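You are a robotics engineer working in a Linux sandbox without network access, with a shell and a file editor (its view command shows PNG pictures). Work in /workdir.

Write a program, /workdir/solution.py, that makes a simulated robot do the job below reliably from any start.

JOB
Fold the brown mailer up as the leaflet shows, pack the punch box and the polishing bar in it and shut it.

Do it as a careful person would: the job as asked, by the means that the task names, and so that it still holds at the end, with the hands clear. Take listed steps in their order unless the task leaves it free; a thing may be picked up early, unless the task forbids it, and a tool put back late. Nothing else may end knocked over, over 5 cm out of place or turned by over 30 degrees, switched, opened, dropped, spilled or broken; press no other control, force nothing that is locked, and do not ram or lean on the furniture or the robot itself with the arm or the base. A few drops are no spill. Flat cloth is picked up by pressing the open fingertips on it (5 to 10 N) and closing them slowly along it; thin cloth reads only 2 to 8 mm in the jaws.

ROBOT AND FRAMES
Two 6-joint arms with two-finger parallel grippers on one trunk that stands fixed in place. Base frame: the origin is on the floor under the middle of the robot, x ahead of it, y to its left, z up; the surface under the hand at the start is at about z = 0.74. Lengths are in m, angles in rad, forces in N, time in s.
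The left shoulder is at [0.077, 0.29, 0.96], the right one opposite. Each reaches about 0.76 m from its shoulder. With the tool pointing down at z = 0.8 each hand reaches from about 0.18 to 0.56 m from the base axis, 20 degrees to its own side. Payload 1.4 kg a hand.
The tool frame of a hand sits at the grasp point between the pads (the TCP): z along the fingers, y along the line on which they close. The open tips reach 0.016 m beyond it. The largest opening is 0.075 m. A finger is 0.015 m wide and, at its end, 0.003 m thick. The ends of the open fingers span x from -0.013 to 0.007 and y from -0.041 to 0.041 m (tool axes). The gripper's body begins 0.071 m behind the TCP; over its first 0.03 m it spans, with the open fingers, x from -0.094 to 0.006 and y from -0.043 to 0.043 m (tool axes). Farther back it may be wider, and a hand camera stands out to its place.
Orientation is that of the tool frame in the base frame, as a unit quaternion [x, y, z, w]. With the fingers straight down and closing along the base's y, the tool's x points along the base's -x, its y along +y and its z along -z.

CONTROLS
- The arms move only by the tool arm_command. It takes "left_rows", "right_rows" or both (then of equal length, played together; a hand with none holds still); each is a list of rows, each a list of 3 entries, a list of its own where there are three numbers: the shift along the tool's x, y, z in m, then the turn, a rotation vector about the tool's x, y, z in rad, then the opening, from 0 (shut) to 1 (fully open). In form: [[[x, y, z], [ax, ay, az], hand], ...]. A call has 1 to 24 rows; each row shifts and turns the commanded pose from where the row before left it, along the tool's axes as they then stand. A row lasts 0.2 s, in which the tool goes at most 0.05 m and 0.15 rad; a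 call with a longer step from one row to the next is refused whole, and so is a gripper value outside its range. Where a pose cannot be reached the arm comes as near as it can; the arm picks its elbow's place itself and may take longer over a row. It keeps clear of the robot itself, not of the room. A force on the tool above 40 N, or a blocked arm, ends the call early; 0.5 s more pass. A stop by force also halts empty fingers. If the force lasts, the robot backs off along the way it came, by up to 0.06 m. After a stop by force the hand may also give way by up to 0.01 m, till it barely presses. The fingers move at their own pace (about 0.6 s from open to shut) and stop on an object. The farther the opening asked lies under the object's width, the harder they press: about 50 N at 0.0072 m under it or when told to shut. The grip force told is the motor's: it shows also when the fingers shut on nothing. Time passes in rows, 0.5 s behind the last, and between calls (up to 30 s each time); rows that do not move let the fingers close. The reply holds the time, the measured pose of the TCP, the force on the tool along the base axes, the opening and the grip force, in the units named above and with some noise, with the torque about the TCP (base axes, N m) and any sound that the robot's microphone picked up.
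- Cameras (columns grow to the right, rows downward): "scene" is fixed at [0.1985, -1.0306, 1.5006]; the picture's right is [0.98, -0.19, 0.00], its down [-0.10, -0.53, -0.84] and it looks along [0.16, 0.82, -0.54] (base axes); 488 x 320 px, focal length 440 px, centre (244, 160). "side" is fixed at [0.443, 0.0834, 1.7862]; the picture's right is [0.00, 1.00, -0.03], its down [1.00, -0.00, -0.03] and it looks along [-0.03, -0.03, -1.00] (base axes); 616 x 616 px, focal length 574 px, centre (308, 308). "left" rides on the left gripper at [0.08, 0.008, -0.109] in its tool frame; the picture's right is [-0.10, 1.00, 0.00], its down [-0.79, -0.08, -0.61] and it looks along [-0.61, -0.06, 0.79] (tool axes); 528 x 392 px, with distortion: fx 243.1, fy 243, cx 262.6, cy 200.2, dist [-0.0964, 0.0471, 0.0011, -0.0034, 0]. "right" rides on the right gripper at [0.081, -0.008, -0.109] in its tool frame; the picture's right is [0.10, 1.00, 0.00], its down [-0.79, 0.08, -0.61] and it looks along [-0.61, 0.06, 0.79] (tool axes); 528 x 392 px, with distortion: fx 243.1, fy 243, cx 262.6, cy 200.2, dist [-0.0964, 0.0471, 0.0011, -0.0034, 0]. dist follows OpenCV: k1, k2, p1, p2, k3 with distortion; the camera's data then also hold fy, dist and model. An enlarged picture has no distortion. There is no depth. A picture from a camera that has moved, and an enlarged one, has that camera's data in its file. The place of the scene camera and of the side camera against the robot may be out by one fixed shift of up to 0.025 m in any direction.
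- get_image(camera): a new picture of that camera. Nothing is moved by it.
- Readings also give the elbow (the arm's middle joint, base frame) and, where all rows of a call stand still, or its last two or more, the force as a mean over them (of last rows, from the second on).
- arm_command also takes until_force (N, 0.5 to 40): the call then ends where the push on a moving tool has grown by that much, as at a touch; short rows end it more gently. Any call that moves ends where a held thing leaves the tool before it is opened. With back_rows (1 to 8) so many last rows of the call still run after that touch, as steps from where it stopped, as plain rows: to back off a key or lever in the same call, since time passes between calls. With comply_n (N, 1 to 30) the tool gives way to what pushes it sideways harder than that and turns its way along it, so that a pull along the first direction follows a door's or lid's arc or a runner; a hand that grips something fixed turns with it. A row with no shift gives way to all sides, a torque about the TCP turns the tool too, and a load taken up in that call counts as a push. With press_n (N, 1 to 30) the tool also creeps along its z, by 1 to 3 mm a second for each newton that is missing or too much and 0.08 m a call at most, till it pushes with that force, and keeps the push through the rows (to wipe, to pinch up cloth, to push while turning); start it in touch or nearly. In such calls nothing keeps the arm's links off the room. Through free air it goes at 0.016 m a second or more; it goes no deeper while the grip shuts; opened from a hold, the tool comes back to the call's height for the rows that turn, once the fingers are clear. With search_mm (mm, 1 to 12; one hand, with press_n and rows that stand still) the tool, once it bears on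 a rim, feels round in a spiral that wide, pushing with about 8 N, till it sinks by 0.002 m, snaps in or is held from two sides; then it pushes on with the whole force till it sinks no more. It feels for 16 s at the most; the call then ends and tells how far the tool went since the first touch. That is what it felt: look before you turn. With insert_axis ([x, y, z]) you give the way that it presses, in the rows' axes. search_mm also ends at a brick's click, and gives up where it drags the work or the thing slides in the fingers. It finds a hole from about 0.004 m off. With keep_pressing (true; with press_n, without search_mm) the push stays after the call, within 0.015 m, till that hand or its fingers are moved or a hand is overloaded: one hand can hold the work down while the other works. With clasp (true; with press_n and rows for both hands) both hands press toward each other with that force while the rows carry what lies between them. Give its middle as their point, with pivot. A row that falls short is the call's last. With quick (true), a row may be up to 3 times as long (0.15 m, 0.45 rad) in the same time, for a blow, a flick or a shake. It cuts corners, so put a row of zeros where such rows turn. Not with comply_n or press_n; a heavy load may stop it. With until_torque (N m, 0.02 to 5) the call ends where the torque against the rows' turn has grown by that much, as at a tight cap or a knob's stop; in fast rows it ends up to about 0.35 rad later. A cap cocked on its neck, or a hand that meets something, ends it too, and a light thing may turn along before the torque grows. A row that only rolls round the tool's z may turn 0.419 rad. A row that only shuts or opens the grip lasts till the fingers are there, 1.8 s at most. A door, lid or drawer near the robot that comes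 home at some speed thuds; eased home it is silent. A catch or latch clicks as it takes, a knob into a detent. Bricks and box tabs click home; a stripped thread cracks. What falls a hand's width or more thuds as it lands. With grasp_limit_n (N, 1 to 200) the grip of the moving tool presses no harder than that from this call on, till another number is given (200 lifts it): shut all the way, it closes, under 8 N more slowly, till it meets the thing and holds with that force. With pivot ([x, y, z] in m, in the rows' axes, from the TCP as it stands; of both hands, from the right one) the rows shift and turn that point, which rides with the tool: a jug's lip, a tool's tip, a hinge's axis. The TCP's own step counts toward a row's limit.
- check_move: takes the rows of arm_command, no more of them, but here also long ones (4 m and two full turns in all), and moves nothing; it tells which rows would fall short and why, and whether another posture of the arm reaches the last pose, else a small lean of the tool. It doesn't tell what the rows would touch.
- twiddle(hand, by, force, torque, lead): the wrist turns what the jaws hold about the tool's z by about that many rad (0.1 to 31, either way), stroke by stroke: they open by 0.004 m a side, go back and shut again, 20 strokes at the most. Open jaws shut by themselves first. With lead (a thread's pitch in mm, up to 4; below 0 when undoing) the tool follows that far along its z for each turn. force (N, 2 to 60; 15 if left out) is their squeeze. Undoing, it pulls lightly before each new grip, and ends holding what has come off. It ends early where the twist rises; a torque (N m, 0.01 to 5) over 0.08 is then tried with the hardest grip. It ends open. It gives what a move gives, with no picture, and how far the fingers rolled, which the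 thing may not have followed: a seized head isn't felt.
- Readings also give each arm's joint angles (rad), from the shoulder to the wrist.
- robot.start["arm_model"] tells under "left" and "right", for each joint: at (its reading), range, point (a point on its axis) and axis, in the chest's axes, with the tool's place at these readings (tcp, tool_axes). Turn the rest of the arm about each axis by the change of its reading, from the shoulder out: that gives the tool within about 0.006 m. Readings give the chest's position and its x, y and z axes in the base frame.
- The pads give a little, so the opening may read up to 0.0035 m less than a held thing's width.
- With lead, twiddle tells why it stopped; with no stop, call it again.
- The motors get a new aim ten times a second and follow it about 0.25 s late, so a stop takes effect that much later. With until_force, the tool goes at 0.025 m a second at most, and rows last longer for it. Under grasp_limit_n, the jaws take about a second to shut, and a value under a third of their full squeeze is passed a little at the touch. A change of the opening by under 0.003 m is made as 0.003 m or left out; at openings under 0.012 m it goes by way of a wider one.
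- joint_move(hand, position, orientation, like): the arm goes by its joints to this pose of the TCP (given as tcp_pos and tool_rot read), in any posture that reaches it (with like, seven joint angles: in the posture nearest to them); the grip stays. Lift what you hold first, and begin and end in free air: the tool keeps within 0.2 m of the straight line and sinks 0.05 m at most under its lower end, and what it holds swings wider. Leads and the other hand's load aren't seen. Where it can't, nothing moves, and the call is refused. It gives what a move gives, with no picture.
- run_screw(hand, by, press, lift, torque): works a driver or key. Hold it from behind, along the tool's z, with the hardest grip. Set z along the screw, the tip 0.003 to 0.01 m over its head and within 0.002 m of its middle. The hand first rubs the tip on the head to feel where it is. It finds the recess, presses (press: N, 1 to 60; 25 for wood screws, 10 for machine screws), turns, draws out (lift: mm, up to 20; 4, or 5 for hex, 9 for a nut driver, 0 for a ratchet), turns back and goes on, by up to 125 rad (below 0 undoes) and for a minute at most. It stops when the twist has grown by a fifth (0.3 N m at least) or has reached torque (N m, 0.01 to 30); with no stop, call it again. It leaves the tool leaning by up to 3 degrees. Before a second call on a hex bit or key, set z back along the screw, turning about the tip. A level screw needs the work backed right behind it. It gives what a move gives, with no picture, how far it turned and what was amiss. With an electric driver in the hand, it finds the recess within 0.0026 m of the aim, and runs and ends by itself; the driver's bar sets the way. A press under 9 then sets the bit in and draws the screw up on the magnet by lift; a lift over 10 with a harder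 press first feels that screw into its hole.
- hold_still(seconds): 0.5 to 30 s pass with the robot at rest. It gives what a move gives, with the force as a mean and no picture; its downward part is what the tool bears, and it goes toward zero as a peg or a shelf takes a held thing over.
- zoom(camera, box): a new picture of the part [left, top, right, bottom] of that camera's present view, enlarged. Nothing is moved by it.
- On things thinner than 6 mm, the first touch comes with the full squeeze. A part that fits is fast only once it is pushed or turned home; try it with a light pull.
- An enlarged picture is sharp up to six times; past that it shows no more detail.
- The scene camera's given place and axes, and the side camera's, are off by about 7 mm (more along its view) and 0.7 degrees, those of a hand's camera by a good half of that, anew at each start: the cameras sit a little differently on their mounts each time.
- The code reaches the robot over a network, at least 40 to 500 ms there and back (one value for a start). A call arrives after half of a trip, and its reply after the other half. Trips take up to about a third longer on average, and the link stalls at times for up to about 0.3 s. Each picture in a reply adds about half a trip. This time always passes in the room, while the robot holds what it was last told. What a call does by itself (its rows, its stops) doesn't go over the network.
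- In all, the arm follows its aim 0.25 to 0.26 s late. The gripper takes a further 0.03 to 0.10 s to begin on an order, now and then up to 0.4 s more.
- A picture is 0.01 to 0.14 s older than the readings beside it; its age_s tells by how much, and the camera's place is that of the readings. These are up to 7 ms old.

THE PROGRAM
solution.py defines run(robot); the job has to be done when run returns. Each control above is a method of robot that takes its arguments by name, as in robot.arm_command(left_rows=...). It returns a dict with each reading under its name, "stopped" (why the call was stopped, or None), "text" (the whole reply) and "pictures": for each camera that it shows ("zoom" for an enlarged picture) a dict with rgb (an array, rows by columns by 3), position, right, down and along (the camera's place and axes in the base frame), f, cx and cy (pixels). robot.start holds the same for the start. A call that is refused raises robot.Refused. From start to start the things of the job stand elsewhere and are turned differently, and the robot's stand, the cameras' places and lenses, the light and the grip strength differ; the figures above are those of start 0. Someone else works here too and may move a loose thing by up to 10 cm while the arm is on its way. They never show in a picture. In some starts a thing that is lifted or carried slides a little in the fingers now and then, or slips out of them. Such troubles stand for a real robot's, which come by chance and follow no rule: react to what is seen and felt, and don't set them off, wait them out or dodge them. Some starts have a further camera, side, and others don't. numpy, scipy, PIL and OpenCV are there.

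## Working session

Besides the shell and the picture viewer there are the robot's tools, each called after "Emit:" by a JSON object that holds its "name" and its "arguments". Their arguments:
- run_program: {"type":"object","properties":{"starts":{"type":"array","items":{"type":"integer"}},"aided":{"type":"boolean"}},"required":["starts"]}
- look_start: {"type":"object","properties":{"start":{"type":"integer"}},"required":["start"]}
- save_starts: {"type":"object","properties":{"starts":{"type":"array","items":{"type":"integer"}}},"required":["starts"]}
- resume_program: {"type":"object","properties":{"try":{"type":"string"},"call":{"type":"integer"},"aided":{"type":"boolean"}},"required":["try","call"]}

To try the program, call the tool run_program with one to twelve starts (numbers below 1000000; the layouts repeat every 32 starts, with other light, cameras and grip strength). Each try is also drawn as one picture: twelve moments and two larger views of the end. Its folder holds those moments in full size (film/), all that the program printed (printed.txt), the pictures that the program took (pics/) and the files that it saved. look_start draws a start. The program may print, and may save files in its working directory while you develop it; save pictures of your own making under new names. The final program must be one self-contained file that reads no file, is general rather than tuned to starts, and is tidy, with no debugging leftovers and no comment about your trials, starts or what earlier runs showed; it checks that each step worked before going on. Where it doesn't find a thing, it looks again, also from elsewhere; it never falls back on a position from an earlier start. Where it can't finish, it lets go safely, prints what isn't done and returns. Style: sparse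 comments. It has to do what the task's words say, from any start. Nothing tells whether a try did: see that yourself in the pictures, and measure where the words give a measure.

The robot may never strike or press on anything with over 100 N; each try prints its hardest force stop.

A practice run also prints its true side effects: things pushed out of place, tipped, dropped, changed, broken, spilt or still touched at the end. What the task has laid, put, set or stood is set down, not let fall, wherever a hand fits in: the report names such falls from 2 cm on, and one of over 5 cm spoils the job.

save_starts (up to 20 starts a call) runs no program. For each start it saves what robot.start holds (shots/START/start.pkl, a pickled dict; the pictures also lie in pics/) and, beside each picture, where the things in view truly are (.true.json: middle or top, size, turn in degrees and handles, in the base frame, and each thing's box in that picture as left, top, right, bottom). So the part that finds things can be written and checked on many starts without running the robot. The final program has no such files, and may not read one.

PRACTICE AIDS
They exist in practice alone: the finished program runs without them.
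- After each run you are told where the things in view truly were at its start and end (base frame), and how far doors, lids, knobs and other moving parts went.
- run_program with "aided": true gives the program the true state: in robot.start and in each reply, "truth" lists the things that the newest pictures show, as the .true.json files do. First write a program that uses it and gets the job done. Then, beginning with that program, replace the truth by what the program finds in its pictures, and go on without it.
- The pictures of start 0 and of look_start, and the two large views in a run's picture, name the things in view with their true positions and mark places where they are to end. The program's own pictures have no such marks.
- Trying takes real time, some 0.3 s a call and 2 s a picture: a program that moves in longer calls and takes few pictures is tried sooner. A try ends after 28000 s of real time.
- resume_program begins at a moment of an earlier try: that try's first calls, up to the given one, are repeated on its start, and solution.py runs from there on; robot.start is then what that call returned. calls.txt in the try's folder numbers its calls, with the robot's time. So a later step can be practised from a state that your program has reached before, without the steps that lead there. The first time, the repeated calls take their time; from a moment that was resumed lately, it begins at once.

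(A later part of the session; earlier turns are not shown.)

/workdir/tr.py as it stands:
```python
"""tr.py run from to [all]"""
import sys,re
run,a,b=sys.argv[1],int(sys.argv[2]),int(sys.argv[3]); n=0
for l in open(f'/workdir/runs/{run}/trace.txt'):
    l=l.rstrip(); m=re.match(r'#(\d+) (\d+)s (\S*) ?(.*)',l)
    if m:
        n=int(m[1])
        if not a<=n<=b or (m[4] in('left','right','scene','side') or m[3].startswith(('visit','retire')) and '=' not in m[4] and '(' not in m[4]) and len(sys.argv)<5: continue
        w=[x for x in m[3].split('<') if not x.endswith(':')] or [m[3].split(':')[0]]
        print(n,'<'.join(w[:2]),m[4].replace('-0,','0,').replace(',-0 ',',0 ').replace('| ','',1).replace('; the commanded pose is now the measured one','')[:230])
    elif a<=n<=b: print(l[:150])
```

Emit:
{"name": "run_program", "arguments": {"starts": [15,12,1], "aided": true}}

```text
start 15: the program ran to its end; ended at 655 s after 316 calls; force stops 0; side effects: none; picture: runs/065_start15/film.png
truly, at the start (base frame, m): brown mailer middle [0.432, 0.01, 0.741], turned -82.0 degrees; punch box middle [0.43, 0.319, 0.748], turned -140.0 degrees; brown mailer inside top [0.436, 0.011, 0.743], turned -82.0 degrees; polishing bar middle [0.533, -0.288, 0.748], turned -51.0 degrees; brown mailer left front ear middle [0.343, 0.093, 0.741], turned to -0.0 degrees (shut 90.0, open 0.0); brown mailer left outer wall middle [0.416, 0.117, 0.741], turned to -0.0 degrees (shut 90.0, open 0.0); brown mailer left wall top middle [0.411, 0.149, 0.741], turned to -0.0 degrees (shut 90.0, open 0.0); brown mailer left inner wall middle [0.407, 0.181, 0.741], turned to -0.0 degrees (shut 90.0, open 0.0); brown mailer front wall middle [0.356, -0.001, 0.741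], turned to 0.0 degrees (shut 90.0, open 0.0); brown mailer left back ear middle [0.493, 0.116, 0.741], turned to 0.0 degrees (shut 90.0, open 0.0); brown mailer right front ear middle [0.372, -0.096, 0.741], turned to -0.0 degrees (shut 90.0, open 0.0); brown mailer back wall middle [0.509, 0.021, 0.741], turned to -0.0 degrees (shut 90.0, open 0.0); brown mailer right outer wall middle [0.448, -0.097, 0.741], turned to -0.0 degrees (shut 90.0, open 0.0); brown mailer left lid wing middle [0.57, 0.12, 0.741], turned to 0.0 degrees (shut 90.0, open 0.0); brown mailer right wall top middle [0.453, -0.129, 0.741], turned to -0.0 degrees (shut 90.0, open 0.0); brown mailer right back ear middle [0.521, -0.073, 0.741], turned to 0.0 degrees (shut 90.0, open 0.0)
truly, at the end (base frame, m): brown mailer middle [0.335, 0.024, 0.787], turned -84.0 degrees; punch box middle [0.487, 0.413, 0.748], turned 150.0 degrees; brown mailer inside top [0.338, 0.024, 0.784], turned -84.0 degrees; polishing bar middle [0.524, -0.358, 0.748], turned 0.0 degrees; brown mailer left inner wall middle [0.319, 0.196, 0.788], turned to 0.9 degrees (shut 90.0, open 0.0); brown mailer left wall top middle [0.321, 0.164, 0.788], turned to 0.7 degrees (shut 90.0, open 0.0); brown mailer left front ear middle [0.348, 0.099, 0.83], turned to 94.0 degrees (shut 90.0, open 0.0); brown mailer left outer wall middle [0.324, 0.131, 0.787], turned to 1.2 degrees (shut 90.0, open 0.0); brown mailer right inner wall middle [0.423, -0.099, 0.809], turned to -2.6 degrees (shut 90.0, open 0.0); brown mailer right wall top middle [0.394, -0.087, 0.801], turned to 13.4 degrees (shut 90.0, open 0.0); brown mailer right front ear middle [0.364, -0.047, 0.83], turned to 94.3 degrees (shut 90.0, open 0.0); brown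 mailer right outer wall middle [0.367, -0.07, 0.794], turned to 51.1 degrees (shut 90.0, open 0.0); brown mailer left lid wing middle [0.429, 0.123, 0.775], turned to -1.0 degrees (shut 90.0, open 0.0); brown mailer left back ear middle [0.368, 0.104, 0.762], turned to 85.5 degrees (shut 90.0, open 0.0); brown mailer front wall middle [0.346, 0.025, 0.848], turned to 74.2 degrees (shut 90.0, open 0.0); brown mailer right back ear middle [0.384, -0.047, 0.762], turned to 87.1 degrees (shut 90.0, open 0.0)
truly, parts that move: brown mailer left front ear turns from 90 (shut) to 0 (open) degrees: -0 at the start, -1.1 to 163.1 on the way, 94 at the end; brown mailer left outer wall turns from 90 (shut) to 0 (open) degrees: -0 at the start, -0 to 10.7 on the way, 1.2 at the end; brown mailer left wall top turns from 90 (shut) to 0 (open) degrees: -0 at the start, -0.2 to 3.7 on the way, 0.7 at the end; brown mailer left inner wall turns from 90 (shut) to 0 (open) degrees: -0 at the start, -0.1 to 3.2 on the way, 0.9 at the end; brown mailer front wall turns from 90 (shut) to 0 (open) degrees: 0 at the start, 0 to 135.2 on the way, 74.2 at the end; brown mailer left back ear turns from 90 (shut) to 0 (open) degrees: 0 at the start, 0 to 153.8 on the way, 85.5 at the end; brown mailer right front ear turns from 90 (shut) to 0 (open) degrees: -0 at the start, -1.8 to 162.8 on the way, 94.3 at the end; brown mailer back wall turns from 90 (shut) to 0 (open) degrees: -0 at the start, -0.2 to 131.7 on the way, 73.5 at the end
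#48 survey 434,5,-81.8 edge 0.302 widths 0.464 0.454 ['scene', 'side']  true 432,10,-81.5 pun err [ 0.1 -2.7  0.6] pol err [ -0.9   1.7 180. ]
#48 72s stage 0 find the blank and the items: ok
#131 234s stage 1 raise the lid: ok
#147 279s stage 2 fold the front wall: ok
#164 327s stage 3 fold the back wall: ok
#185 377s stage 4 fold the left ears: ok
#204 423s stage 5 fold the right ears: ok
#313 645s stage 6 lock the right side wall: FAILED
#313 not done: lock the right side wall, lock the left side wall, pack the punch box, pack the polishing bar, fold the right wing, fold the tuck flap, fold the left wing, shut the lid

start 12: the program ran to its end; ended at 690 s after 345 calls; force stops 0; side effects: none; picture: runs/065_start12/film.png
truly, at the start (base frame, m): brown mailer middle [0.508, 0.185, 0.741], turned -173.0 degrees; punch box middle [0.52, 0.362, 0.748], turned -102.0 degrees; brown mailer inside top [0.509, 0.181, 0.743], turned -173.0 degrees; polishing bar middle [0.435, -0.172, 0.748], turned 123.0 degrees; brown mailer right lid wing middle [0.439, 0.024, 0.741], turned to 0.0 degrees (shut 90.0, open 0.0); brown mailer right back ear middle [0.423, 0.099, 0.741], turned to 0.0 degrees (shut 90.0, open 0.0); brown mailer right inner wall middle [0.337, 0.165, 0.741], turned to -0.0 degrees (shut 90.0, open 0.0); brown mailer right wall top middle [0.369, 0.169, 0.741], turned to -0.0 degrees (shut 90.0, open 0.0); brown mailer right outer wall middle [0.401, 0.173, 0.741], turned to -0.0 degrees (shut 90.0, open 0.0); brown mailer tuck flap middle [0.535, -0.037, 0.741], turned to -0.0 degrees (shut 90.0, open 0.0); brown mailer lid middle [0.527, 0.034, 0.741], turned to -0.0 degrees (shut 90.0, open 0.0); brown mailer back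 wall middle [0.518, 0.109, 0.741], turned to -0.0 degrees (shut 90.0, open 0.0); brown mailer right front ear middle [0.405, 0.249, 0.741], turned to -0.0 degrees (shut 90.0, open 0.0); battery cover middle [0.58, 0.735, 0.77], turned -90.0 degrees; brown mailer left lid wing middle [0.614, 0.045, 0.741], turned to 0.0 degrees (shut 90.0, open 0.0); brown mailer left back ear middle [0.612, 0.122, 0.741], turned to 0.0 degrees (shut 90.0, open 0.0)
truly, at the end (base frame, m): brown mailer middle [0.422, -0.041, 0.741], turned -65.0 degrees; punch box middle [0.524, 0.364, 0.748], turned -180.0 degrees; brown mailer inside top [0.425, -0.039, 0.743], turned -65.0 degrees; polishing bar middle [0.671, -0.274, 0.748], turned 150.0 degrees; brown mailer right wall top middle [0.453, -0.109, 0.8], turned to 93.7 degrees (shut 90.0, open 0.0); brown mailer right lid wing middle [0.493, -0.105, 0.845], turned to 0.8 degrees (shut 90.0, open 0.0); brown mailer left lid wing middle [0.421, 0.056, 0.846], turned to -1.3 degrees (shut 90.0, open 0.0); brown mailer right front ear middle [0.428, -0.121, 0.77], turned to 89.4 degrees (shut 90.0, open 0.0); brown mailer tuck flap middle [0.445, -0.03, 0.916], turned to 0.4 degrees (shut 90.0, open 0.0); brown mailer right outer wall middle [0.454, -0.112, 0.771], turned to 89.5 degrees (shut 90.0, open 0.0); brown mailer right inner wall middle [0.451, -0.106, 0.771], turned to 85.6 degrees (shut 90.0, open 0.0); brown mailer front wall middle [0.378, -0.061, 0.771], turned to 89.6 degrees (shut 90.0, open 0.0); brown mailer left wall top middle [0.39, 0.027, 0.8], turned to 94.6 degrees (shut 90.0, open 0.0); brown mailer lid middle [0.457, -0.025, 0.846], turned to 9.2 degrees (shut 90.0, open 0.0); brown mailer left outer wall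 middle [0.389, 0.031, 0.771], turned to 89.6 degrees (shut 90.0, open 0.0); brown mailer left inner wall middle [0.392, 0.024, 0.771], turned to 84.6 degrees (shut 90.0, open 0.0)
truly, parts that move: brown mailer right lid wing turns from 90 (shut) to 0 (open) degrees: 0 at the start, -0.4 to 1.9 on the way, 0.8 at the end; brown mailer right back ear turns from 90 (shut) to 0 (open) degrees: 0 at the start, 0 to 149.1 on the way, 89.4 at the end; brown mailer right inner wall turns from 90 (shut) to 0 (open) degrees: -0 at the start, -0.1 to 111.1 on the way, 85.6 at the end; brown mailer right wall top turns from 90 (shut) to 0 (open) degrees: -0 at the start, -0.1 to 94.5 on the way, 93.7 at the end; brown mailer right outer wall turns from 90 (shut) to 0 (open) degrees: -0 at the start, -0.3 to 90.4 on the way, 89.5 at the end; brown mailer tuck flap turns from 90 (shut) to 0 (open) degrees: -0 at the start, -11.8 to 16.1 on the way, 0.4 at the end; brown mailer lid turns from 90 (shut) to 0 (open) degrees: -0 at the start, -0 to 42.4 on the way, 9.2 at the end; brown mailer back wall turns from 90 (shut) to 0 (open) degrees: -0 at the start, -0.4 to 133.3 on the way, 90.7 at the end
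#49 survey 507,186,-173.0 edge 0.350 widths 0.520 0.344 ['scene', 'side']  true 508,185,-173.2 pun err [ 0.1 -1.8 -0.6] pol err [   0.7    3.2 -180.4]
#49 78s stage 0 find the blank and the items: ok
#114 219s stage 1 raise the lid: ok
#131 265s stage 2 fold the front wall: ok
#147 316s stage 3 fold the back wall: ok
#167 366s stage 4 fold the left ears: ok
#188 419s stage 5 fold the right ears: ok
#216 481s stage 6 lock the right side wall: ok
#261 575s stage 7 lock the left side wall: ok
#314 pack the punch box: the punch box cannot be taken
#321 pack the punch box: the right arm cannot reach
#328 pack the punch box: the right arm cannot reach
#335 pack the punch box: the right arm cannot reach
#342 681s stage 8 pack the punch box: FAILED
#342 not done: pack the punch box, pack the polishing bar, fold the right wing, fold the tuck flap, fold the left wing, shut the lid

start 1: the program ran to its end; ended at 587 s after 268 calls; force stops 0; side effects: none; picture: runs/065_start1/film.png
truly, at the start (base frame, m): brown mailer middle [0.453, -0.016, 0.741], turned 11.0 degrees; punch box middle [0.335, 0.335, 0.748], turned -161.0 degrees; brown mailer inside top [0.452, -0.013, 0.743], turned 11.0 degrees; polishing bar middle [0.556, -0.209, 0.748], turned -111.0 degrees; brown mailer tuck flap middle [0.41, 0.203, 0.741], turned to -0.0 degrees (shut 90.0, open 0.0); brown mailer left lid wing middle [0.337, 0.116, 0.741], turned to 0.0 degrees (shut 90.0, open 0.0); brown mailer lid middle [0.424, 0.133, 0.741], turned to -0.0 degrees (shut 90.0, open 0.0); brown mailer left back ear middle [0.345, 0.039, 0.741], turned to 0.0 degrees (shut 90.0, open 0.0); brown mailer back wall middle [0.438, 0.059, 0.741], turned to -0.0 degrees (shut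 90.0, open 0.0); brown mailer right lid wing middle [0.51, 0.15, 0.741], turned to 0.0 degrees (shut 90.0, open 0.0); brown mailer right back ear middle [0.532, 0.076, 0.741], turned to 0.0 degrees (shut 90.0, open 0.0); brown mailer left outer wall middle [0.347, -0.037, 0.741], turned to -0.0 degrees (shut 90.0, open 0.0); brown mailer left wall top middle [0.315, -0.044, 0.741], turned to -0.0 degrees (shut 90.0, open 0.0); brown mailer left inner wall middle [0.283, -0.05, 0.741], turned to -0.0 degrees (shut 90.0, open 0.0); brown mailer right outer wall middle [0.559, 0.004, 0.741], turned to -0.0 degrees (shut 90.0, open 0.0); white tray middle [0.45, -0.56, 0.752], turned -90.0 degrees
truly, at the end (base frame, m): brown mailer middle [0.427, -0.001, 0.741], turned -77.0 degrees; punch box middle [0.276, 0.329, 0.748], turned 90.0 degrees; brown mailer inside top [0.431, 0.0, 0.743], turned -77.0 degrees; polishing bar middle [0.546, -0.364, 0.748], turned 180.0 degrees; brown mailer left inner wall middle [0.388, 0.167, 0.742], turned to -0.1 degrees (shut 90.0, open 0.0); brown mailer left lid wing middle [0.473, 0.1, 0.844], turned to 0.9 degrees (shut 90.0, open 0.0); brown mailer right inner wall middle [0.46, -0.142, 0.788], turned to 1.2 degrees (shut 90.0, open 0.0); brown mailer right front ear middle [0.389, -0.108, 0.765], turned to -5.8 degrees (shut 90.0, open 0.0); brown mailer left wall top middle [0.395, 0.136, 0.742], turned to -0.0 degrees (shut 90.0, open 0.0); brown mailer right wall top middle [0.459, -0.135, 0.757], turned to 63.5 degrees (shut 90.0, open 0.0); brown mailer left front ear middle [0.37, 0.061, 0.776], turned to 94.4 degrees (shut 90.0, open 0.0); brown mailer left outer wall middle [0.403, 0.104, 0.742], turned to 0.0 degrees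 (shut 90.0, open 0.0); brown mailer left back ear middle [0.443, 0.08, 0.774], turned to 87.7 degrees (shut 90.0, open 0.0); brown mailer right lid wing middle [0.514, -0.072, 0.844], turned to -1.2 degrees (shut 90.0, open 0.0); brown mailer right outer wall middle [0.452, -0.106, 0.748], turned to 11.9 degrees (shut 90.0, open 0.0); brown mailer tuck flap middle [0.504, 0.017, 0.915], turned to -0.6 degrees (shut 90.0, open 0.0)
truly, parts that move: brown mailer tuck flap turns from 90 (shut) to 0 (open) degrees: -0 at the start, -12.3 to 15.1 on the way, -0.6 at the end; brown mailer left lid wing turns from 90 (shut) to 0 (open) degrees: 0 at the start, -0.9 to 1.2 on the way, 0.9 at the end; brown mailer lid turns from 90 (shut) to 0 (open) degrees: -0 at the start, -4.5 to 42.9 on the way, 5.6 at the end; brown mailer left back ear turns from 90 (shut) to 0 (open) degrees: 0 at the start, 0 to 151.9 on the way, 87.7 at the end; brown mailer back wall turns from 90 (shut) to 0 (open) degrees: -0 at the start, -0.1 to 132.4 on the way, 76.4 at the end; brown mailer right lid wing turns from 90 (shut) to 0 (open) degrees: 0 at the start, -6.2 to 0.1 on the way, -1.2 at the end; brown mailer right back ear turns from 90 (shut) to 0 (open) degrees: 0 at the start, -0.4 to 156.5 on the way, 90.5 at the end; brown mailer left outer wall turns from 90 (shut) to 0 (open) degrees: -0 at the start, -0 to 0.9 on the way, 0 at the end
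#48 survey 443,-15,11.2 edge 0.240 widths 0.468 0.396 ['scene', 'side']  true 453,-16,11.1 pun err [ 1.  -2.6  0.5] pol err [  0.5   1.3 360.1]
#48 73s stage 0 find the blank and the items: ok
#97 187s stage 1 raise the lid: ok
#114 235s stage 2 fold the front wall: ok
#130 282s stage 3 fold the back wall: ok
#149 330s stage 4 fold the left ears: ok
#168 377s stage 5 fold the right ears: ok
#265 578s stage 6 lock the right side wall: FAILED
#265 not done: lock the right side wall, lock the left side wall, pack the punch box, pack the polishing bar, fold the right wing, fold the tuck flap, fold the left wing, shut the lid
```

```bash
cd /workdir && python3 tr.py 065_start15 204 250; echo; python3 tr.py 065_start1 168 205
```

```text
look 441,1,-89.4 front=80 feR=94 beR=87 (0.0s)
>>> 423s stage 5 fold the right ears: ok
205 pinch:67<hold_lid:102 442,1,-89.5 tilt1(u0,v-1) |l -55,73,99 e1,1,1 F0,1,1 o2
206 pinch:67<hold_lid:102 442,1,-89.5 tilt1(u0,v-1) |l -55,73,99 e1,1,1 F-1,0,2 o2
207 carry:107<hold_lid:104 442,0,-89.3 tilt1(u0,v-1) |r 299,-137,240 e1,-1,1 F1,4,2 o75
208 carry:111<hold_lid:104 444,-2,-86.3 |l -57,72,101 e1,3,3 F2,12,-2 o2
look 444,-2,-86.2 (0.0s)
214 roll:348<fold_side:332 435,0,-86.8 back=70 lid=18 tilt14(u0,v13) |l -56,44,126 e0,-1,-1 F1,6,-1 o2
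215 roll:351<fold_side:332 436,1,-85.6 tilt14(u0,v13) |r 193,27,5 e0,-3,-1 F5,13,-5 o0
216 roll:354<fold_side:332 439,0,-86.3 back=67 oR=9 tR=6 iR=5 |l -58,74,99 e-2,0,1 F-1,-12,0 o2 |r 190,26,22 e0,-3,1 F2,3,-2 o0
217 upright:124<roll:356 438,0,-85.6 back=78 lid=16 |l -57,53,99 e-2,8,-4 F0,1,14 o2 |r 190,24,22 e-1,-3,1 F1,1,-2 o0
218 roll:360<fold_side:332 437,0,-86.1 oR=85 |l -58,53,99 e-2,8,-4 F0,3,12 o2 |r 81,6,104 e-3,-3,0 F1,9,-3 o0
219 roll:362<fold_side:332 437,0,-86.1 beR=93 oR=91 |l -57,53,99 e-2,8,-4 F-1,2,14 o2 |r 95,5,87 e-4,-4,3 F0,-6,3 o60
220 roll:366<fold_side:332 437,0,-86.1 feR=97 beR=98 tR=72 iR=31 |l -58,53,99 e-2,8,-4 F1,2,12 o2 |r 67,2,40 e1,-6,-3 F-1,5,1 o66
221 roll:366<fold_side:332 436,0,-85.5 feR=89 beR=89 oR=88 tR=78 iR=75 |l -57,54,99 e-2,7,-4 F-1,3,14 o2 |r 76,4,30 e9,-5,-4 F0,-2,3 o38
222 seat:374<fold_side:337 436,0,-85.5 tR=76 iR=82 |l -57,54,99 e-2,7,-4 F0,3,13 o2 |r 70,4,28 e0,1,3 F0,0,2 o25
223 seat:378<fold_side:337 436,0,-85.4 tR=69 iR=111 |l -57,54,99 e-2,7,-4 F0,2,15 o2 |r 76,4,27 e0,1,5 F0,-1,3 o8.7/34N
224 seat:381<fold_side:337 436,0,-85.5 tR=66 iR=101 |l -57,54,99 e-2,7,-4 F0,3,14 o2 |r 73,5,23 e-4,3,6 F-1,0,2 o20
225 seat:386<fold_side:337 436,0,-85.5 tR=68 iR=112 |l -57,54,99 e-2,7,-4 F0,2,14 o2 |r 76,5,22 e-1,2,5 F1,-2,3 o9.1/9N
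226 seat:388<fold_side:337 435,0,-86.2 tilt1(u0,v-1) |l -58,54,99 e-2,7,-4 F1,3,12 o2 |r 76,7,8 e-1,2,-6 F2,-2,-2 o9.1/9N
227 seat:393<fold_side:337 357,10,-81.3 front=78 lid=65 beR=86 oR=51 tR=40 iR=66 tilt55(u-2,v-55) |l -52,86,58 e-23,-41,-44 F-1,0,5 o2 |r 76,32,87 e0,-3,1 F0,3,-3 o64
228 lock:402<fold_side:338 348,21,-82.2 back=68 lid=92 oR=48 tR=42 iR=-1 wR=-11 wL=4 tilt91(u2,v-90) |l -51,66,49 e-31,-69,-53 F-3,0,5 o3 |r 124,89,99 e17,7,-6 F2,3,-7 o2
229 visit 329,16,-80.2 back=62 lid=69 tR=40 iR=17 wL=0 tilt60(u0,v-60) |l -53,91,43 e-37,-64,-59 F-2,-1,3 o2 |r 85,4,182 e1,-3,1 F-2,2,0 o75
look 329,16,-80.2 back=62 lid=69 feR=89 oR=48 tR=40 iR=17 wR=-11 (0.0s)
234 carry:107<hold_lid:104 327,17,-81.9 wR=-8 tilt61(u0,v-60) |l -56,91,43 e-35,-64,-60 F-2,-1,4 o2 |r 311,-63,238 e0,-2,0 F-1,3,0 o75
235 carry:111<hold_lid:104 411,-14,-86.9 lid=41 oL=5 tL=2 iL=2 tilt10(u9,v-3) |l -71,71,100 e-2,0,-2 F0,-3,1 o2
236 roll:348<fold_side:332 401,-13,-89.7 back=65 tilt13(u9,v10) |l -71,44,120 e-2,-1,-2 F1,4,-2 o2
237 roll:351<fold_side:332 401,-13,-89.7 oR=39 tilt13(u9,v10) |r 176,72,4 e0,-3,-2 F2,6,-2 o0
238 roll:354<fold_side:332 413,-15,-86.9 tilt11(u10,v-5) |l -72,68,101 e-1,0,-1 F0,-5,1 o2 |r 171,51,26 e-3,-4,5 F2,3,-1 o0
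239 upright:124<roll:356 354,15,-81.0 lid=76 oL=2 tilt65(u0,v-66) |l -56,82,43 e-32,-47,-60 F-2,-5,5 o2 |r 214,86,26 e-3,-4,5 F1,3,-1 o0
240 upright:130<roll:356 346,15,-80.4 tilt65(u0,v-66) |l -55,82,43 e-33,-48,-60 F0,3,3 o2 |r 216,92,26 e-3,-4,5 F2,4,-1 o0
241 upright:130<roll:356 336,15,-80.1 tilt65(u0,v-66) |l -54,83,43 e-34,-49,-60 F0,3,2 o2 |r 218,100,26 e-3,-4,5 F2,2,-2 o0
242 roll:360<fold_side:332 339,15,-77.9 back=68 oR=46 tR=34 iR=14 wR=-17 tilt68(u0,v-68) |l -52,82,43 e-36,-47,-60 F-1,4,2 o2 |r 125,75,103 e11,4,-1 F5,5,-2 o0
243 roll:362<fold_side:332 336,17,-78.4 oR=42 iR=18 wR=-9 tilt68(u0,v-67) |l -52,83,42 e-37,-49,-60 F-1,3,3 o2 |r 125,68,87 e-7,-5,2 F1,0,3 o60
244 roll:366<fold_side:332 342,18,-78.1 feR=92 wR=-18 tilt75(u0,v-76) |l -51,77,42 e-37,-49,-60 F0,3,3 o2 |r 107,60,35 e9,-9,-8 F4,1,7 o65
245 roll:366<fold_side:332 343,18,-77.5 oR=64 tR=19 iR=-4 wR=-30 tilt76(u0,v-76) |l -51,76,42 e-38,-49,-60 F0,3,2 o2 |r 127,70,39 e27,3,5 F5,-3,5 o38
246 seat:374<fold_side:337 343,22,-78.3 lid=74 feR=94 oR=76 tR=6 iR=-11 wR=-40 wL=2 tilt78(u0,v-79) |l -51,75,42 e-40,-50,-60 F-2,3,3 o2 |r 121,74,38 e17,12,13 F6,1,7 o35
247 seat:378<fold_side:337 343,21,-78.2 tilt78(u0,v-79) |l -52,75,42 e-40,-50,-60 F-2,5,4 o2 |r 120,75,38 e10,14,16 F6,1,7 o35
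248 seat:381<fold_side:337 343,21,-78.2 wR=-43 tilt78(u0,v-79) |l -52,75,42 e-40,-50,-60 F-2,3,4 o2 |r 119,76,37 e7,15,20 F6,0,10 o35
249 seat:378<fold_side:337 343,22,-78.2 tilt78(u0,v-79) |l -51,75,42 e-41,-50,-60 F-1,4,3 o2 |r 121,75,37 e9,14,19 F5,1,8 o35
250 seat:381<fold_side:337 343,22,-78.2 feR=95 tilt78(u0,v-79) |l -51,75,42 e-41,-50,-60 F-2,4,3 o2 |r 120,76,37 e8,15,20 F6,0,10 o35

look 439,1,-90.0 front=80 feR=95 (0.0s)
>>> 377s stage 5 fold the right ears: ok
169 pinch:67<hold_lid:102 439,1,-90.0 |l -53,73,97 e3,-1,0 F-1,-3,1 o2
171 carry:111<hold_lid:104 440,-1,-86.4 lid=17 |l -55,73,98 e2,0,1 F0,4,-1 o2
look 440,-1,-86.4 (0.0s)
177 roll:348<fold_side:332 432,2,-86.7 back=71 tilt13(u0,v13) |l -53,46,125 e0,-2,-3 F1,10,-2 o2
178 roll:351<fold_side:332 434,2,-85.7 tilt13(u-1,v13) |r 196,28,5 e1,0,-1 F2,5,-2 o0
179 roll:354<fold_side:332 437,2,-86.2 back=68 oR=8 tR=5 iR=5 tilt1(u0,v-1) |l -54,74,97 e0,-2,-1 F-1,-10,1 o2 |r 192,25,22 e0,0,2 F3,8,-3 o0
180 upright:124<roll:356 436,3,-85.8 back=93 lid=-4 |l -55,41,96 e-2,-5,-6 F0,-3,13 o2 |r 192,25,22 e0,0,2 F2,2,-2 o0
181 roll:360<fold_side:332 435,2,-86.1 oR=82 tR=9 iR=8 wR=-5 |l -55,42,96 e-2,-5,-6 F-1,0,13 o2 |r 84,7,103 e-1,0,-1 F3,3,0 o0
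182 roll:362<fold_side:332 435,2,-86.2 oR=87 tR=12 iR=11 |l -55,42,96 e-2,-5,-6 F-1,0,14 o2 |r 96,5,86 e-5,-2,1 F1,0,3 o60
183 roll:366<fold_side:332 435,3,-86.0 lid=-2 oR=90 tR=67 iR=43 wR=-2 |l -55,43,96 e-2,-4,-6 F0,0,13 o2 |r 72,2,38 e4,-4,-5 F1,1,6 o66
184 roll:366<fold_side:332 435,2,-86.0 back=91 feR=89 oR=88 tR=77 iR=80 |l -55,44,96 e-2,-4,-6 F0,1,13 o2 |r 78,4,29 e9,-2,-5 F0,-4,3 o38
185 seat:374<fold_side:337 435,3,-86.0 iR=82 |l -55,44,96 e-2,-4,-6 F0,0,13 o2 |r 70,4,28 e-1,4,3 F-1,1,2 o25
186 seat:378<fold_side:337 435,3,-86.0 tR=70 iR=110 |l -55,44,96 e-2,-4,-6 F-1,0,13 o2 |r 77,4,26 e-1,4,4 F-1,-1,3 o8.6/28N
187 seat:381<fold_side:337 435,3,-86.0 tR=68 iR=101 |l -55,43,96 e-2,-4,-6 F0,1,13 o2 |r 74,6,21 e-5,6,4 F-1,0,2 o20
188 seat:386<fold_side:337 435,2,-86.0 iR=111 |l -55,43,96 e-2,-4,-6 F0,0,13 o2 |r 77,6,21 e-1,6,4 F-1,0,2 o9.1/9N
189 seat:388<fold_side:337 434,2,-86.7 |l -55,43,96 e-2,-4,-6 F-1,1,13 o2 |r 77,7,8 e-2,5,-6 F-2,2,-6 o9.1/9N
190 seat:393<fold_side:337 433,3,-86.9 feR=87 oR=51 tR=38 iR=64 |l -55,43,96 e-1,-5,-6 F0,0,15 o2 |r 59,-38,85 e0,0,-1 F-2,7,-4 o64
191 lock:402<fold_side:338 433,3,-86.9 back=93 lid=-4 feR=94 oR=49 tR=41 |l -55,42,96 e-2,-6,-6 F-1,1,14 o2 |r 76,3,106 e0,0,1 F3,-5,-2 o0
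look 433,3,-86.4 back=93 lid=-4 oR=49 tR=41 iR=65 (0.0s)
198 carry:111<hold_lid:104 437,0,-86.3 back=89 lid=10 |l -54,40,102 e1,-3,0 F-1,-3,0 o2
199 roll:348<fold_side:332 432,0,-86.9 tilt15(u0,v15) |l -53,13,122 e2,-3,-1 F0,5,-2 o2
200 roll:351<fold_side:332 432,0,-87.0 tilt15(u0,v15) |r 191,36,5 e1,1,-1 F8,13,-5 o0
201 roll:354<fold_side:332 438,-1,-86.2 tilt1(u0,v1) |l -55,42,102 e1,-1,1 F-1,-9,2 o2 |r 185,25,24 e-2,-2,3 F-2,0,0 o0
202 upright:124<roll:356 437,-1,-85.9 back=93 lid=-3 |l -55,41,96 e1,-5,-7 F-1,-5,13 o2 |r 184,24,24 e-3,-2,3 F1,0,-1 o0
203 upright:130<roll:356 436,0,-86.1 lid=-1 |l -55,40,97 e1,1,-6 F0,3,12 o2 |r 184,26,24 e-3,-2,4 F2,3,-2 o0
204 roll:360<fold_side:332 436,-1,-86.2 |l -55,40,97 e1,1,-6 F2,5,11 o2 |r 73,-4,106 e-7,-3,1 F1,8,-4 o0
205 roll:362<fold_side:332 436,-1,-86.1 |l -55,40,97 e1,1,-6 F1,4,12 o2 |r 90,-4,86 e-7,-3,2 F-1,-1,2 o60
```

```bash
cd /workdir && python3 tr.py 065_start12 194 345 | cut -c1-200; echo; grep -n "seat\|lock" runs/064_start1/trace.txt | cut -c1-220
```

```text
look 438,-2,-86.1 (0.0s)
197 roll:348<fold_side:332 432,-1,-86.6 tilt13(u0,v13) |l -57,43,124 e-1,-3,-4 F1,6,-2 o2
198 roll:351<fold_side:332 433,0,-85.6 tilt13(u0,v13) |r 190,25,4 e-2,-2,-2 F5,9,-3 o0
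199 roll:354<fold_side:332 437,-1,-86.7 oR=10 tR=6 iR=5 |l -59,70,99 e-1,-3,0 F-1,-10,1 o2 |r 187,24,23 e-1,-2,3 F1,-2,0 o0
200 upright:124<roll:356 436,0,-86.1 back=86 lid=6 |l -58,47,97 e-2,1,-5 F0,-3,15 o2 |r 188,23,23 e-1,-2,3 F1,-1,0 o0
201 roll:360<fold_side:332 435,0,-86.8 beR=89 oR=86 |l -59,47,97 e-2,1,-5 F0,2,15 o2 |r 79,1,103 e-3,-4,-1 F3,1,2 o0
202 roll:362<fold_side:332 435,0,-86.7 beR=90 oR=90 tR=9 iR=8 |l -59,47,97 e-2,1,-5 F0,0,14 o2 |r 93,2,85 e-5,-4,1 F0,-2,2 o60
203 roll:366<fold_side:332 435,0,-86.8 tR=83 iR=28 |l -59,47,97 e-2,1,-5 F0,2,14 o2 |r 69,-1,35 e4,-6,-8 F0,3,3 o66
204 roll:366<fold_side:332 435,0,-86.7 feR=89 oR=88 tR=85 iR=68 |l -59,47,97 e-2,1,-5 F0,1,14 o2 |r 74,0,28 e8,-4,-6 F3,-4,4 o38
205 seat:374<fold_side:337 435,0,-86.7 feR=91 iR=74 |l -59,47,97 e-2,1,-5 F0,2,14 o2 |r 68,0,27 e0,1,2 F-1,0,3 o25
206 seat:378<fold_side:337 435,0,-86.7 tR=70 iR=110 |l -59,47,97 e-2,1,-5 F-1,1,14 o2 |r 76,1,27 e1,2,5 F0,0,3 o8.7/31N
207 seat:381<fold_side:337 435,0,-86.7 feR=89 iR=97 |l -59,47,97 e-2,1,-5 F0,1,14 o2 |r 71,0,21 e-5,1,4 F-3,5,-1 o20
208 seat:386<fold_side:337 435,0,-86.7 iR=111 |l -59,47,97 e-2,1,-5 F-1,2,14 o2 |r 76,0,20 e0,2,3 F0,0,4 o9.2/8N
209 seat:388<fold_side:337 435,0,-86.7 front=88 tR=82 iR=99 tilt1(u0,v-1) |l -58,47,98 e-2,0,-5 F-1,2,14 o2 |r 76,1,7 e0,2,-7 F-3,4,-5 o9.3/9N heard=click
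210 seat:393<fold_side:337 435,0,-86.7 back=88 lid=4 tilt1(u0,v-1) |l -59,46,98 e-2,-1,-5 F0,2,15 o2 |r 57,-45,83 e1,-3,-4 F-3,4,-2 o64
211 lock:402<fold_side:338 434,0,-86.7 lid=2 tR=94 iR=85 |l -59,45,98 e-2,-2,-5 F0,1,14 o2 |r 74,0,104 e1,0,-1 F0,2,-2 o0
look 434,-1,-86.6 front=88 feR=89 beR=89 tR=94 iR=85 (0.0s)
>>> 481s stage 6 lock the right side wall: ok
218 carry:111<hold_lid:97 441,-1,-90.1 back=90 lid=11 |l -58,40,102 e-1,0,0 F1,-3,1 o2
219 let_go:136<hold_lid:98 441,-1,-90.1 |l -127,32,142 e-2,0,-2 F1,-1,-2 o34
look 441,-1,-90.1 (0.0s)
226 pinch:67<hold_lid:102 440,0,-90.2 |r 56,38,101 e-1,-2,-1 F0,1,0 o2
228 carry:111<hold_lid:104 441,1,-94.1 |r 57,39,101 e-1,1,0 F-2,8,-2 o2
look 441,1,-93.8 (0.0s)
234 roll:348<fold_side:332 429,0,-97.0 lid=13 tilt13(u0,v13) |r 55,20,118 e1,-3,-4 F0,4,-2 o2
235 roll:351<fold_side:332 429,0,-96.4 tilt13(u0,v13) |l -194,23,4 e-1,-4,-2 F2,-5,1 o0
236 roll:354<fold_side:332 435,0,-93.6 oL=9 tL=6 iL=5 tilt2(u0,v-2) |l -189,28,22 e-1,-2,1 F-1,3,-2 o0 |r 56,40,101 e0,-4,-1 F3,-9,1 o2
237 upright:124<roll:356 434,1,-94.0 lid=0 |l -189,27,22 e-1,-2,1 F-1,3,-2 o0 |r 58,43,97 e2,-5,-5 F0,-4,14 o2
238 upright:130<roll:356 434,0,-94.0 |l -189,27,22 e-1,-2,1 F-1,3,-1 o0 |r 58,40,97 e2,0,-5 F0,5,13 o2
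239 upright:130<roll:356 434,1,-94.0 |l -189,27,22 e-1,-2,1 F-2,3,-2 o0 |r 57,40,97 e1,2,-5 F-1,5,13 o2
240 roll:360<fold_side:332 433,0,-93.0 oL=86 |l -81,0,100 e1,-1,-4 F0,7,-2 o0 |r 58,40,98 e1,2,-5 F1,6,14 o2
241 roll:362<fold_side:332 433,0,-93.0 oL=90 tL=9 iL=8 wL=-2 |l -93,-3,85 e5,-4,1 F-1,2,5 o60 |r 58,40,98 e1,2,-5 F0,6,14 o2
242 roll:366<fold_side:332 433,0,-93.2 tL=98 iL=12 |l -71,-7,34 e-6,-6,-9 F-1,0,6 o66 |r 58,40,98 e1,2,-5 F0,5,12 o2
243 roll:366<fold_side:332 433,0,-93.5 feL=92 iL=52 |l -75,-6,29 e-9,-5,-5 F-1,-4,0 o38 |r 58,40,98 e1,2,-5 F0,5,14 o2
244 seat:374<fold_side:337 432,0,-93.7 iL=60 |l -68,-6,27 e1,1,2 F1,1,-1 o24 |r 57,41,98 e1,2,-5 F0,5,13 o2
245 seat:378<fold_side:337 432,0,-93.7 tL=80 iL=86 |l -72,-6,27 e3,1,5 F0,0,4 o17 |r 58,41,97 e1,2,-5 F-1,6,12 o2
246 seat:381<fold_side:337 432,0,-93.7 feL=90 tL=75 iL=95 |l -74,-5,22 e2,2,5 F1,-1,2 o20 |r 58,40,97 e1,2,-5 F1,4,12 o2
247 seat:378<fold_side:337 432,1,-93.7 tL=70 iL=110 |l -76,-5,22 e-1,1,4 F0,0,2 o8.5/34N |r 57,40,97 e1,1,-5 F0,5,12 o2
248 seat:381<fold_side:337 432,0,-93.7 |l -78,-8,17 e-2,-2,0 F0,0,1 o20 |r 57,40,97 e1,1,-5 F0,4,14 o2
249 seat:386<fold_side:337 432,1,-93.8 tL=72 iL=108 |l -76,-8,17 e0,-2,0 F0,0,1 o8.9/27N |r 57,40,97 e1,1,-5 F0,5,13 o2
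250 seat:388<fold_side:337 432,1,-94.0 |l -75,-8,17 e1,-2,3 F-2,-2,1 o8.9/27N |r 57,40,97 e1,1,-5 F0,4,14 o2
251 seat:386<fold_side:337 432,1,-93.8 tL=78 iL=102 |l -77,-7,17 e-1,-2,0 F3,2,3 o8.5/50N |r 57,41,97 e1,1,-5 F0,4,14 o2
252 seat:388<fold_side:337 432,1,-93.9 |l -77,-7,17 e-1,-2,3 F1,-1,3 o8.5/50N |r 57,41,97 e1,1,-5 F0,4,13 o2
253 seat:386<fold_side:337 432,1,-93.9 |l -76,-7,17 e-1,-2,0 F0,1,-1 o9.5/2N |r 58,41,97 e1,1,-5 F-1,5,13 o2
254 seat:388<fold_side:337 430,1,-93.7 tL=83 iL=97 |l -75,-3,8 e0,1,-6 F2,3,-6 o9.5/3N |r 58,41,98 e1,0,-5 F0,4,12 o2 heard=click
255 seat:393<fold_side:337 429,1,-92.9 front=89 wR=2 |l -60,-47,88 e-4,-3,1 F6,6,-2 o63 |r 58,41,98 e1,0,-5 F0,4,13 o2
256 lock:402<fold_side:338 429,1,-93.1 tL=95 iL=84 |l -74,-4,106 e-2,-1,1 F-1,0,-3 o0 |r 58,41,98 e1,-1,-5 F0,4,14 o2
look 429,1,-93.2 feL=89 tL=95 iL=84 (0.0s)
>>> 575s stage 7 lock the left side wall: ok
263 carry:111<hold_lid:104 419,-38,-70.8 lid=10 |r 59,39,102 e0,-2,0 F-5,-8,0 o2
264 upright:124<pack:520 418,-38,-70.0 lid=0 |r 58,43,98 e-1,-3,-4 F-2,-3,14 o2
265 upright:130<pack:520 418,-38,-70.0 |r 57,42,99 e-2,2,-4 F3,8,14 o2
look 418,-38,-70.0 (0.0s)
271 pick:425<pack:525 418,-38,-70.2 |l -362,205,63 e-2,0,-1 F0,-3,0 o75 |r 59,42,99 e-1,1,-4 F0,5,14 o2
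282 pick:425<pack:525 418,-38,-70.6 |l -361,198,63 e0,-1,-1 F0,3,-1 o75 |r 58,42,99 e-1,1,-4 F0,4,14 o2
293 pick:425<pack:525 417,-38,-70.6 |l -362,198,63 e-1,-3,-1 F0,0,1 o75 |r 58,43,99 e-1,0,-4 F-1,4,15 o2
304 pick:425<pack:525 417,-39,-70.6 |l -361,199,63 e0,-1,0 F-2,0,1 o75 |r 58,42,99 e-1,0,-4 F0,2,14 o2
>>> pack the punch box: the punch box cannot be taken
315 recover:668 418,-41,-67.9 lid=10 |l -263,-25,312 e-1,-1,0 F-2,-1,-2 o75 |r 58,36,141 e0,-3,-2 F-5,-11,-2 o27
look 421,-40,-65.0 lid=9 (0.0s)
>>> pack the punch box: the right arm cannot reach
322 recover:668 421,-41,-65.0 |l -139,-63,330 e-3,0,-1 F-3,-2,-6 o75 |r 93,-55,226 e-3,-2,-1 F1,2,2 o75
look 421,-40,-65.0 (0.0s)
>>> pack the punch box: the right arm cannot reach
329 recover:668 421,-41,-65.0 |l -109,-84,337 e0,-1,0 F-6,-2,-7 o75 |r 99,-75,239 e-1,-2,-2 F1,2,0 o75
look 421,-41,-65.0 (0.0s)
>>> pack the punch box: the right arm cannot reach
336 recover:668 421,-41,-65.0 |l -76,-59,289 e-3,-1,0 F8,2,2 o75 |r 122,-64,232 e-1,-1,1 F1,5,1 o75
look 421,-41,-65.0 (0.0s)
>>> 681s stage 8 pack the punch box: FAILED
>>> not done: pack the punch box, pack the polishing bar, fold the right wing, fold the tuck flap, fold the left wing, shut the lid
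343 recover:668 421,-41,-65.0 |l -55,-53,255 e-2,-1,-2 F-6,-1,-4 o75 |r 97,-52,211 e-2,-2,0 F0,-2,-1 o75

212:#194 429s squeeze:<seat:364<fold_side:327 | 436,1,-86.0 feR=91 iR=75 |l -59,52,95 e-4,2,-8 F-0,-1,9 o2 |r 71,1,28 e-1,2,3 F1,-1,4 o25
213:#195 432s squeeze:<seat:368<fold_side:327 | 436,1,-86.0 tR=70 iR=110 |l -59,52,94 e-4,2,-8 F-1,-1,10 o2 |r 77,1,27 e-1,2,5 F0,-1,4 o9
214:#196 433s squeeze:<seat:371<fold_side:327 | 436,1,-86.0 feR=89 tR=72 iR=96 |l -59,52,94 e-4,2,-8 F0,-0,9 o2 |r 74,2,21 e-5,4,4 F-2,0,2 o20
215:#197 435s squeeze:<seat:375<fold_side:327 | 436,1,-86.0 tR=69 iR=111 |l -59,52,94 e-4,2,-8 F-0,1,9 o2 |r 78,2,21 e-1,4,4 F-1,-1,3 o9
216:#198 439s squeeze:<seat:377<fold_side:327 | 434,0,-85.9 tR=79 iR=101 tilt1 |l -59,53,94 e-4,1,-8 F0,1,8 o2 |r 77,3,8 e-1,3,-6 F-5,6,-7 o9
217:#199 442s seat:380<fold_side:327 | 434,0,-85.9 |l -59,53,94 e-4,1,-8 F-1,1,10 o2 |r 79,-44,68 e1,-3,-3 F1,2,-5 o30
218:#200 447s lock:390<fold_side:329 | 435,0,-85.8 back=88 lid=5 tR=82 iR=98 tilt3 |l -59,50,94 e-4,-2,-8 F-1,0,10 o2 |r 76,-0,105 e-0,0,0 F-2,5,-2 o0 heard=click
225:>>> 450s stage 6 lock the right side wall: ok
253:#231 496s squeeze:<seat:364<fold_side:327 | 431,0,-94.8 feL=90 |l -69,5,23 e1,-0,-2 F1,0,3 o25 |r 58,50,95 e3,-6,-7 F1,0,10 o2
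254:#232 499s squeeze:<seat:368<fold_side:327 | 431,0,-94.9 tL=77 iL=91 |l -72,4,24 e4,-0,2 F-1,-1,4 o16 |r 58,50,95 e3,-7,-7 F1,-0,10 o2
255:#233 501s squeeze:<seat:371<fold_side:327 | 431,0,-94.9 tL=82 iL=86 |l -72,6,18 e5,1,1 F0,-1,2 o20 |r 58,50,95 e3,-7,-7 F1,0,11 o2
256:#234 504s squeeze:<seat:368<fold_side:327 | 431,0,-94.8 tL=71 iL=110 |l -76,6,19 e0,1,1 F-1,-1,3 o9 |r 58,50,95 e3,-7,-7 F1,-0,11 o2
257:#235 505s squeeze:<seat:371<fold_side:327 | 431,0,-94.8 iL=106 |l -78,3,15 e-1,-1,-2 F1,0,1 o20 |r 58,50,95 e3,-7,-7 F0,1,11 o2
258:#236 507s squeeze:<seat:375<fold_side:327 | 431,0,-94.8 iL=110 |l -76,4,15 e1,-1,-2 F1,-0,2 o9 |r 58,50,95 e3,-7,-7 F1,-0,11 o2
259:#237 511s squeeze:<seat:377<fold_side:327 | 431,0,-94.7 tL=86 iL=94 |l -75,4,6 e1,-1,-8 F1,2,-4 o9 |r 58,49,95 e3,-7,-7 F1,1,11 o2 heard=click
260:#238 514s seat:380<fold_side:327 | 431,0,-94.7 |l -78,-38,67 e-2,-2,-4 F4,7,-4 o30 |r 58,49,95 e3,-7,-7 F1,1,12 o2
261:#239 520s lock:390<fold_side:329 | 431,0,-94.7 tL=95 iL=85 |l -75,5,102 e-1,-0,-2 F1,-1,-3 o0 |r 57,49,95 e3,-7,-7 F0,-0,11 o2
268:>>> 521s stage 7 lock the left side wall: ok
```

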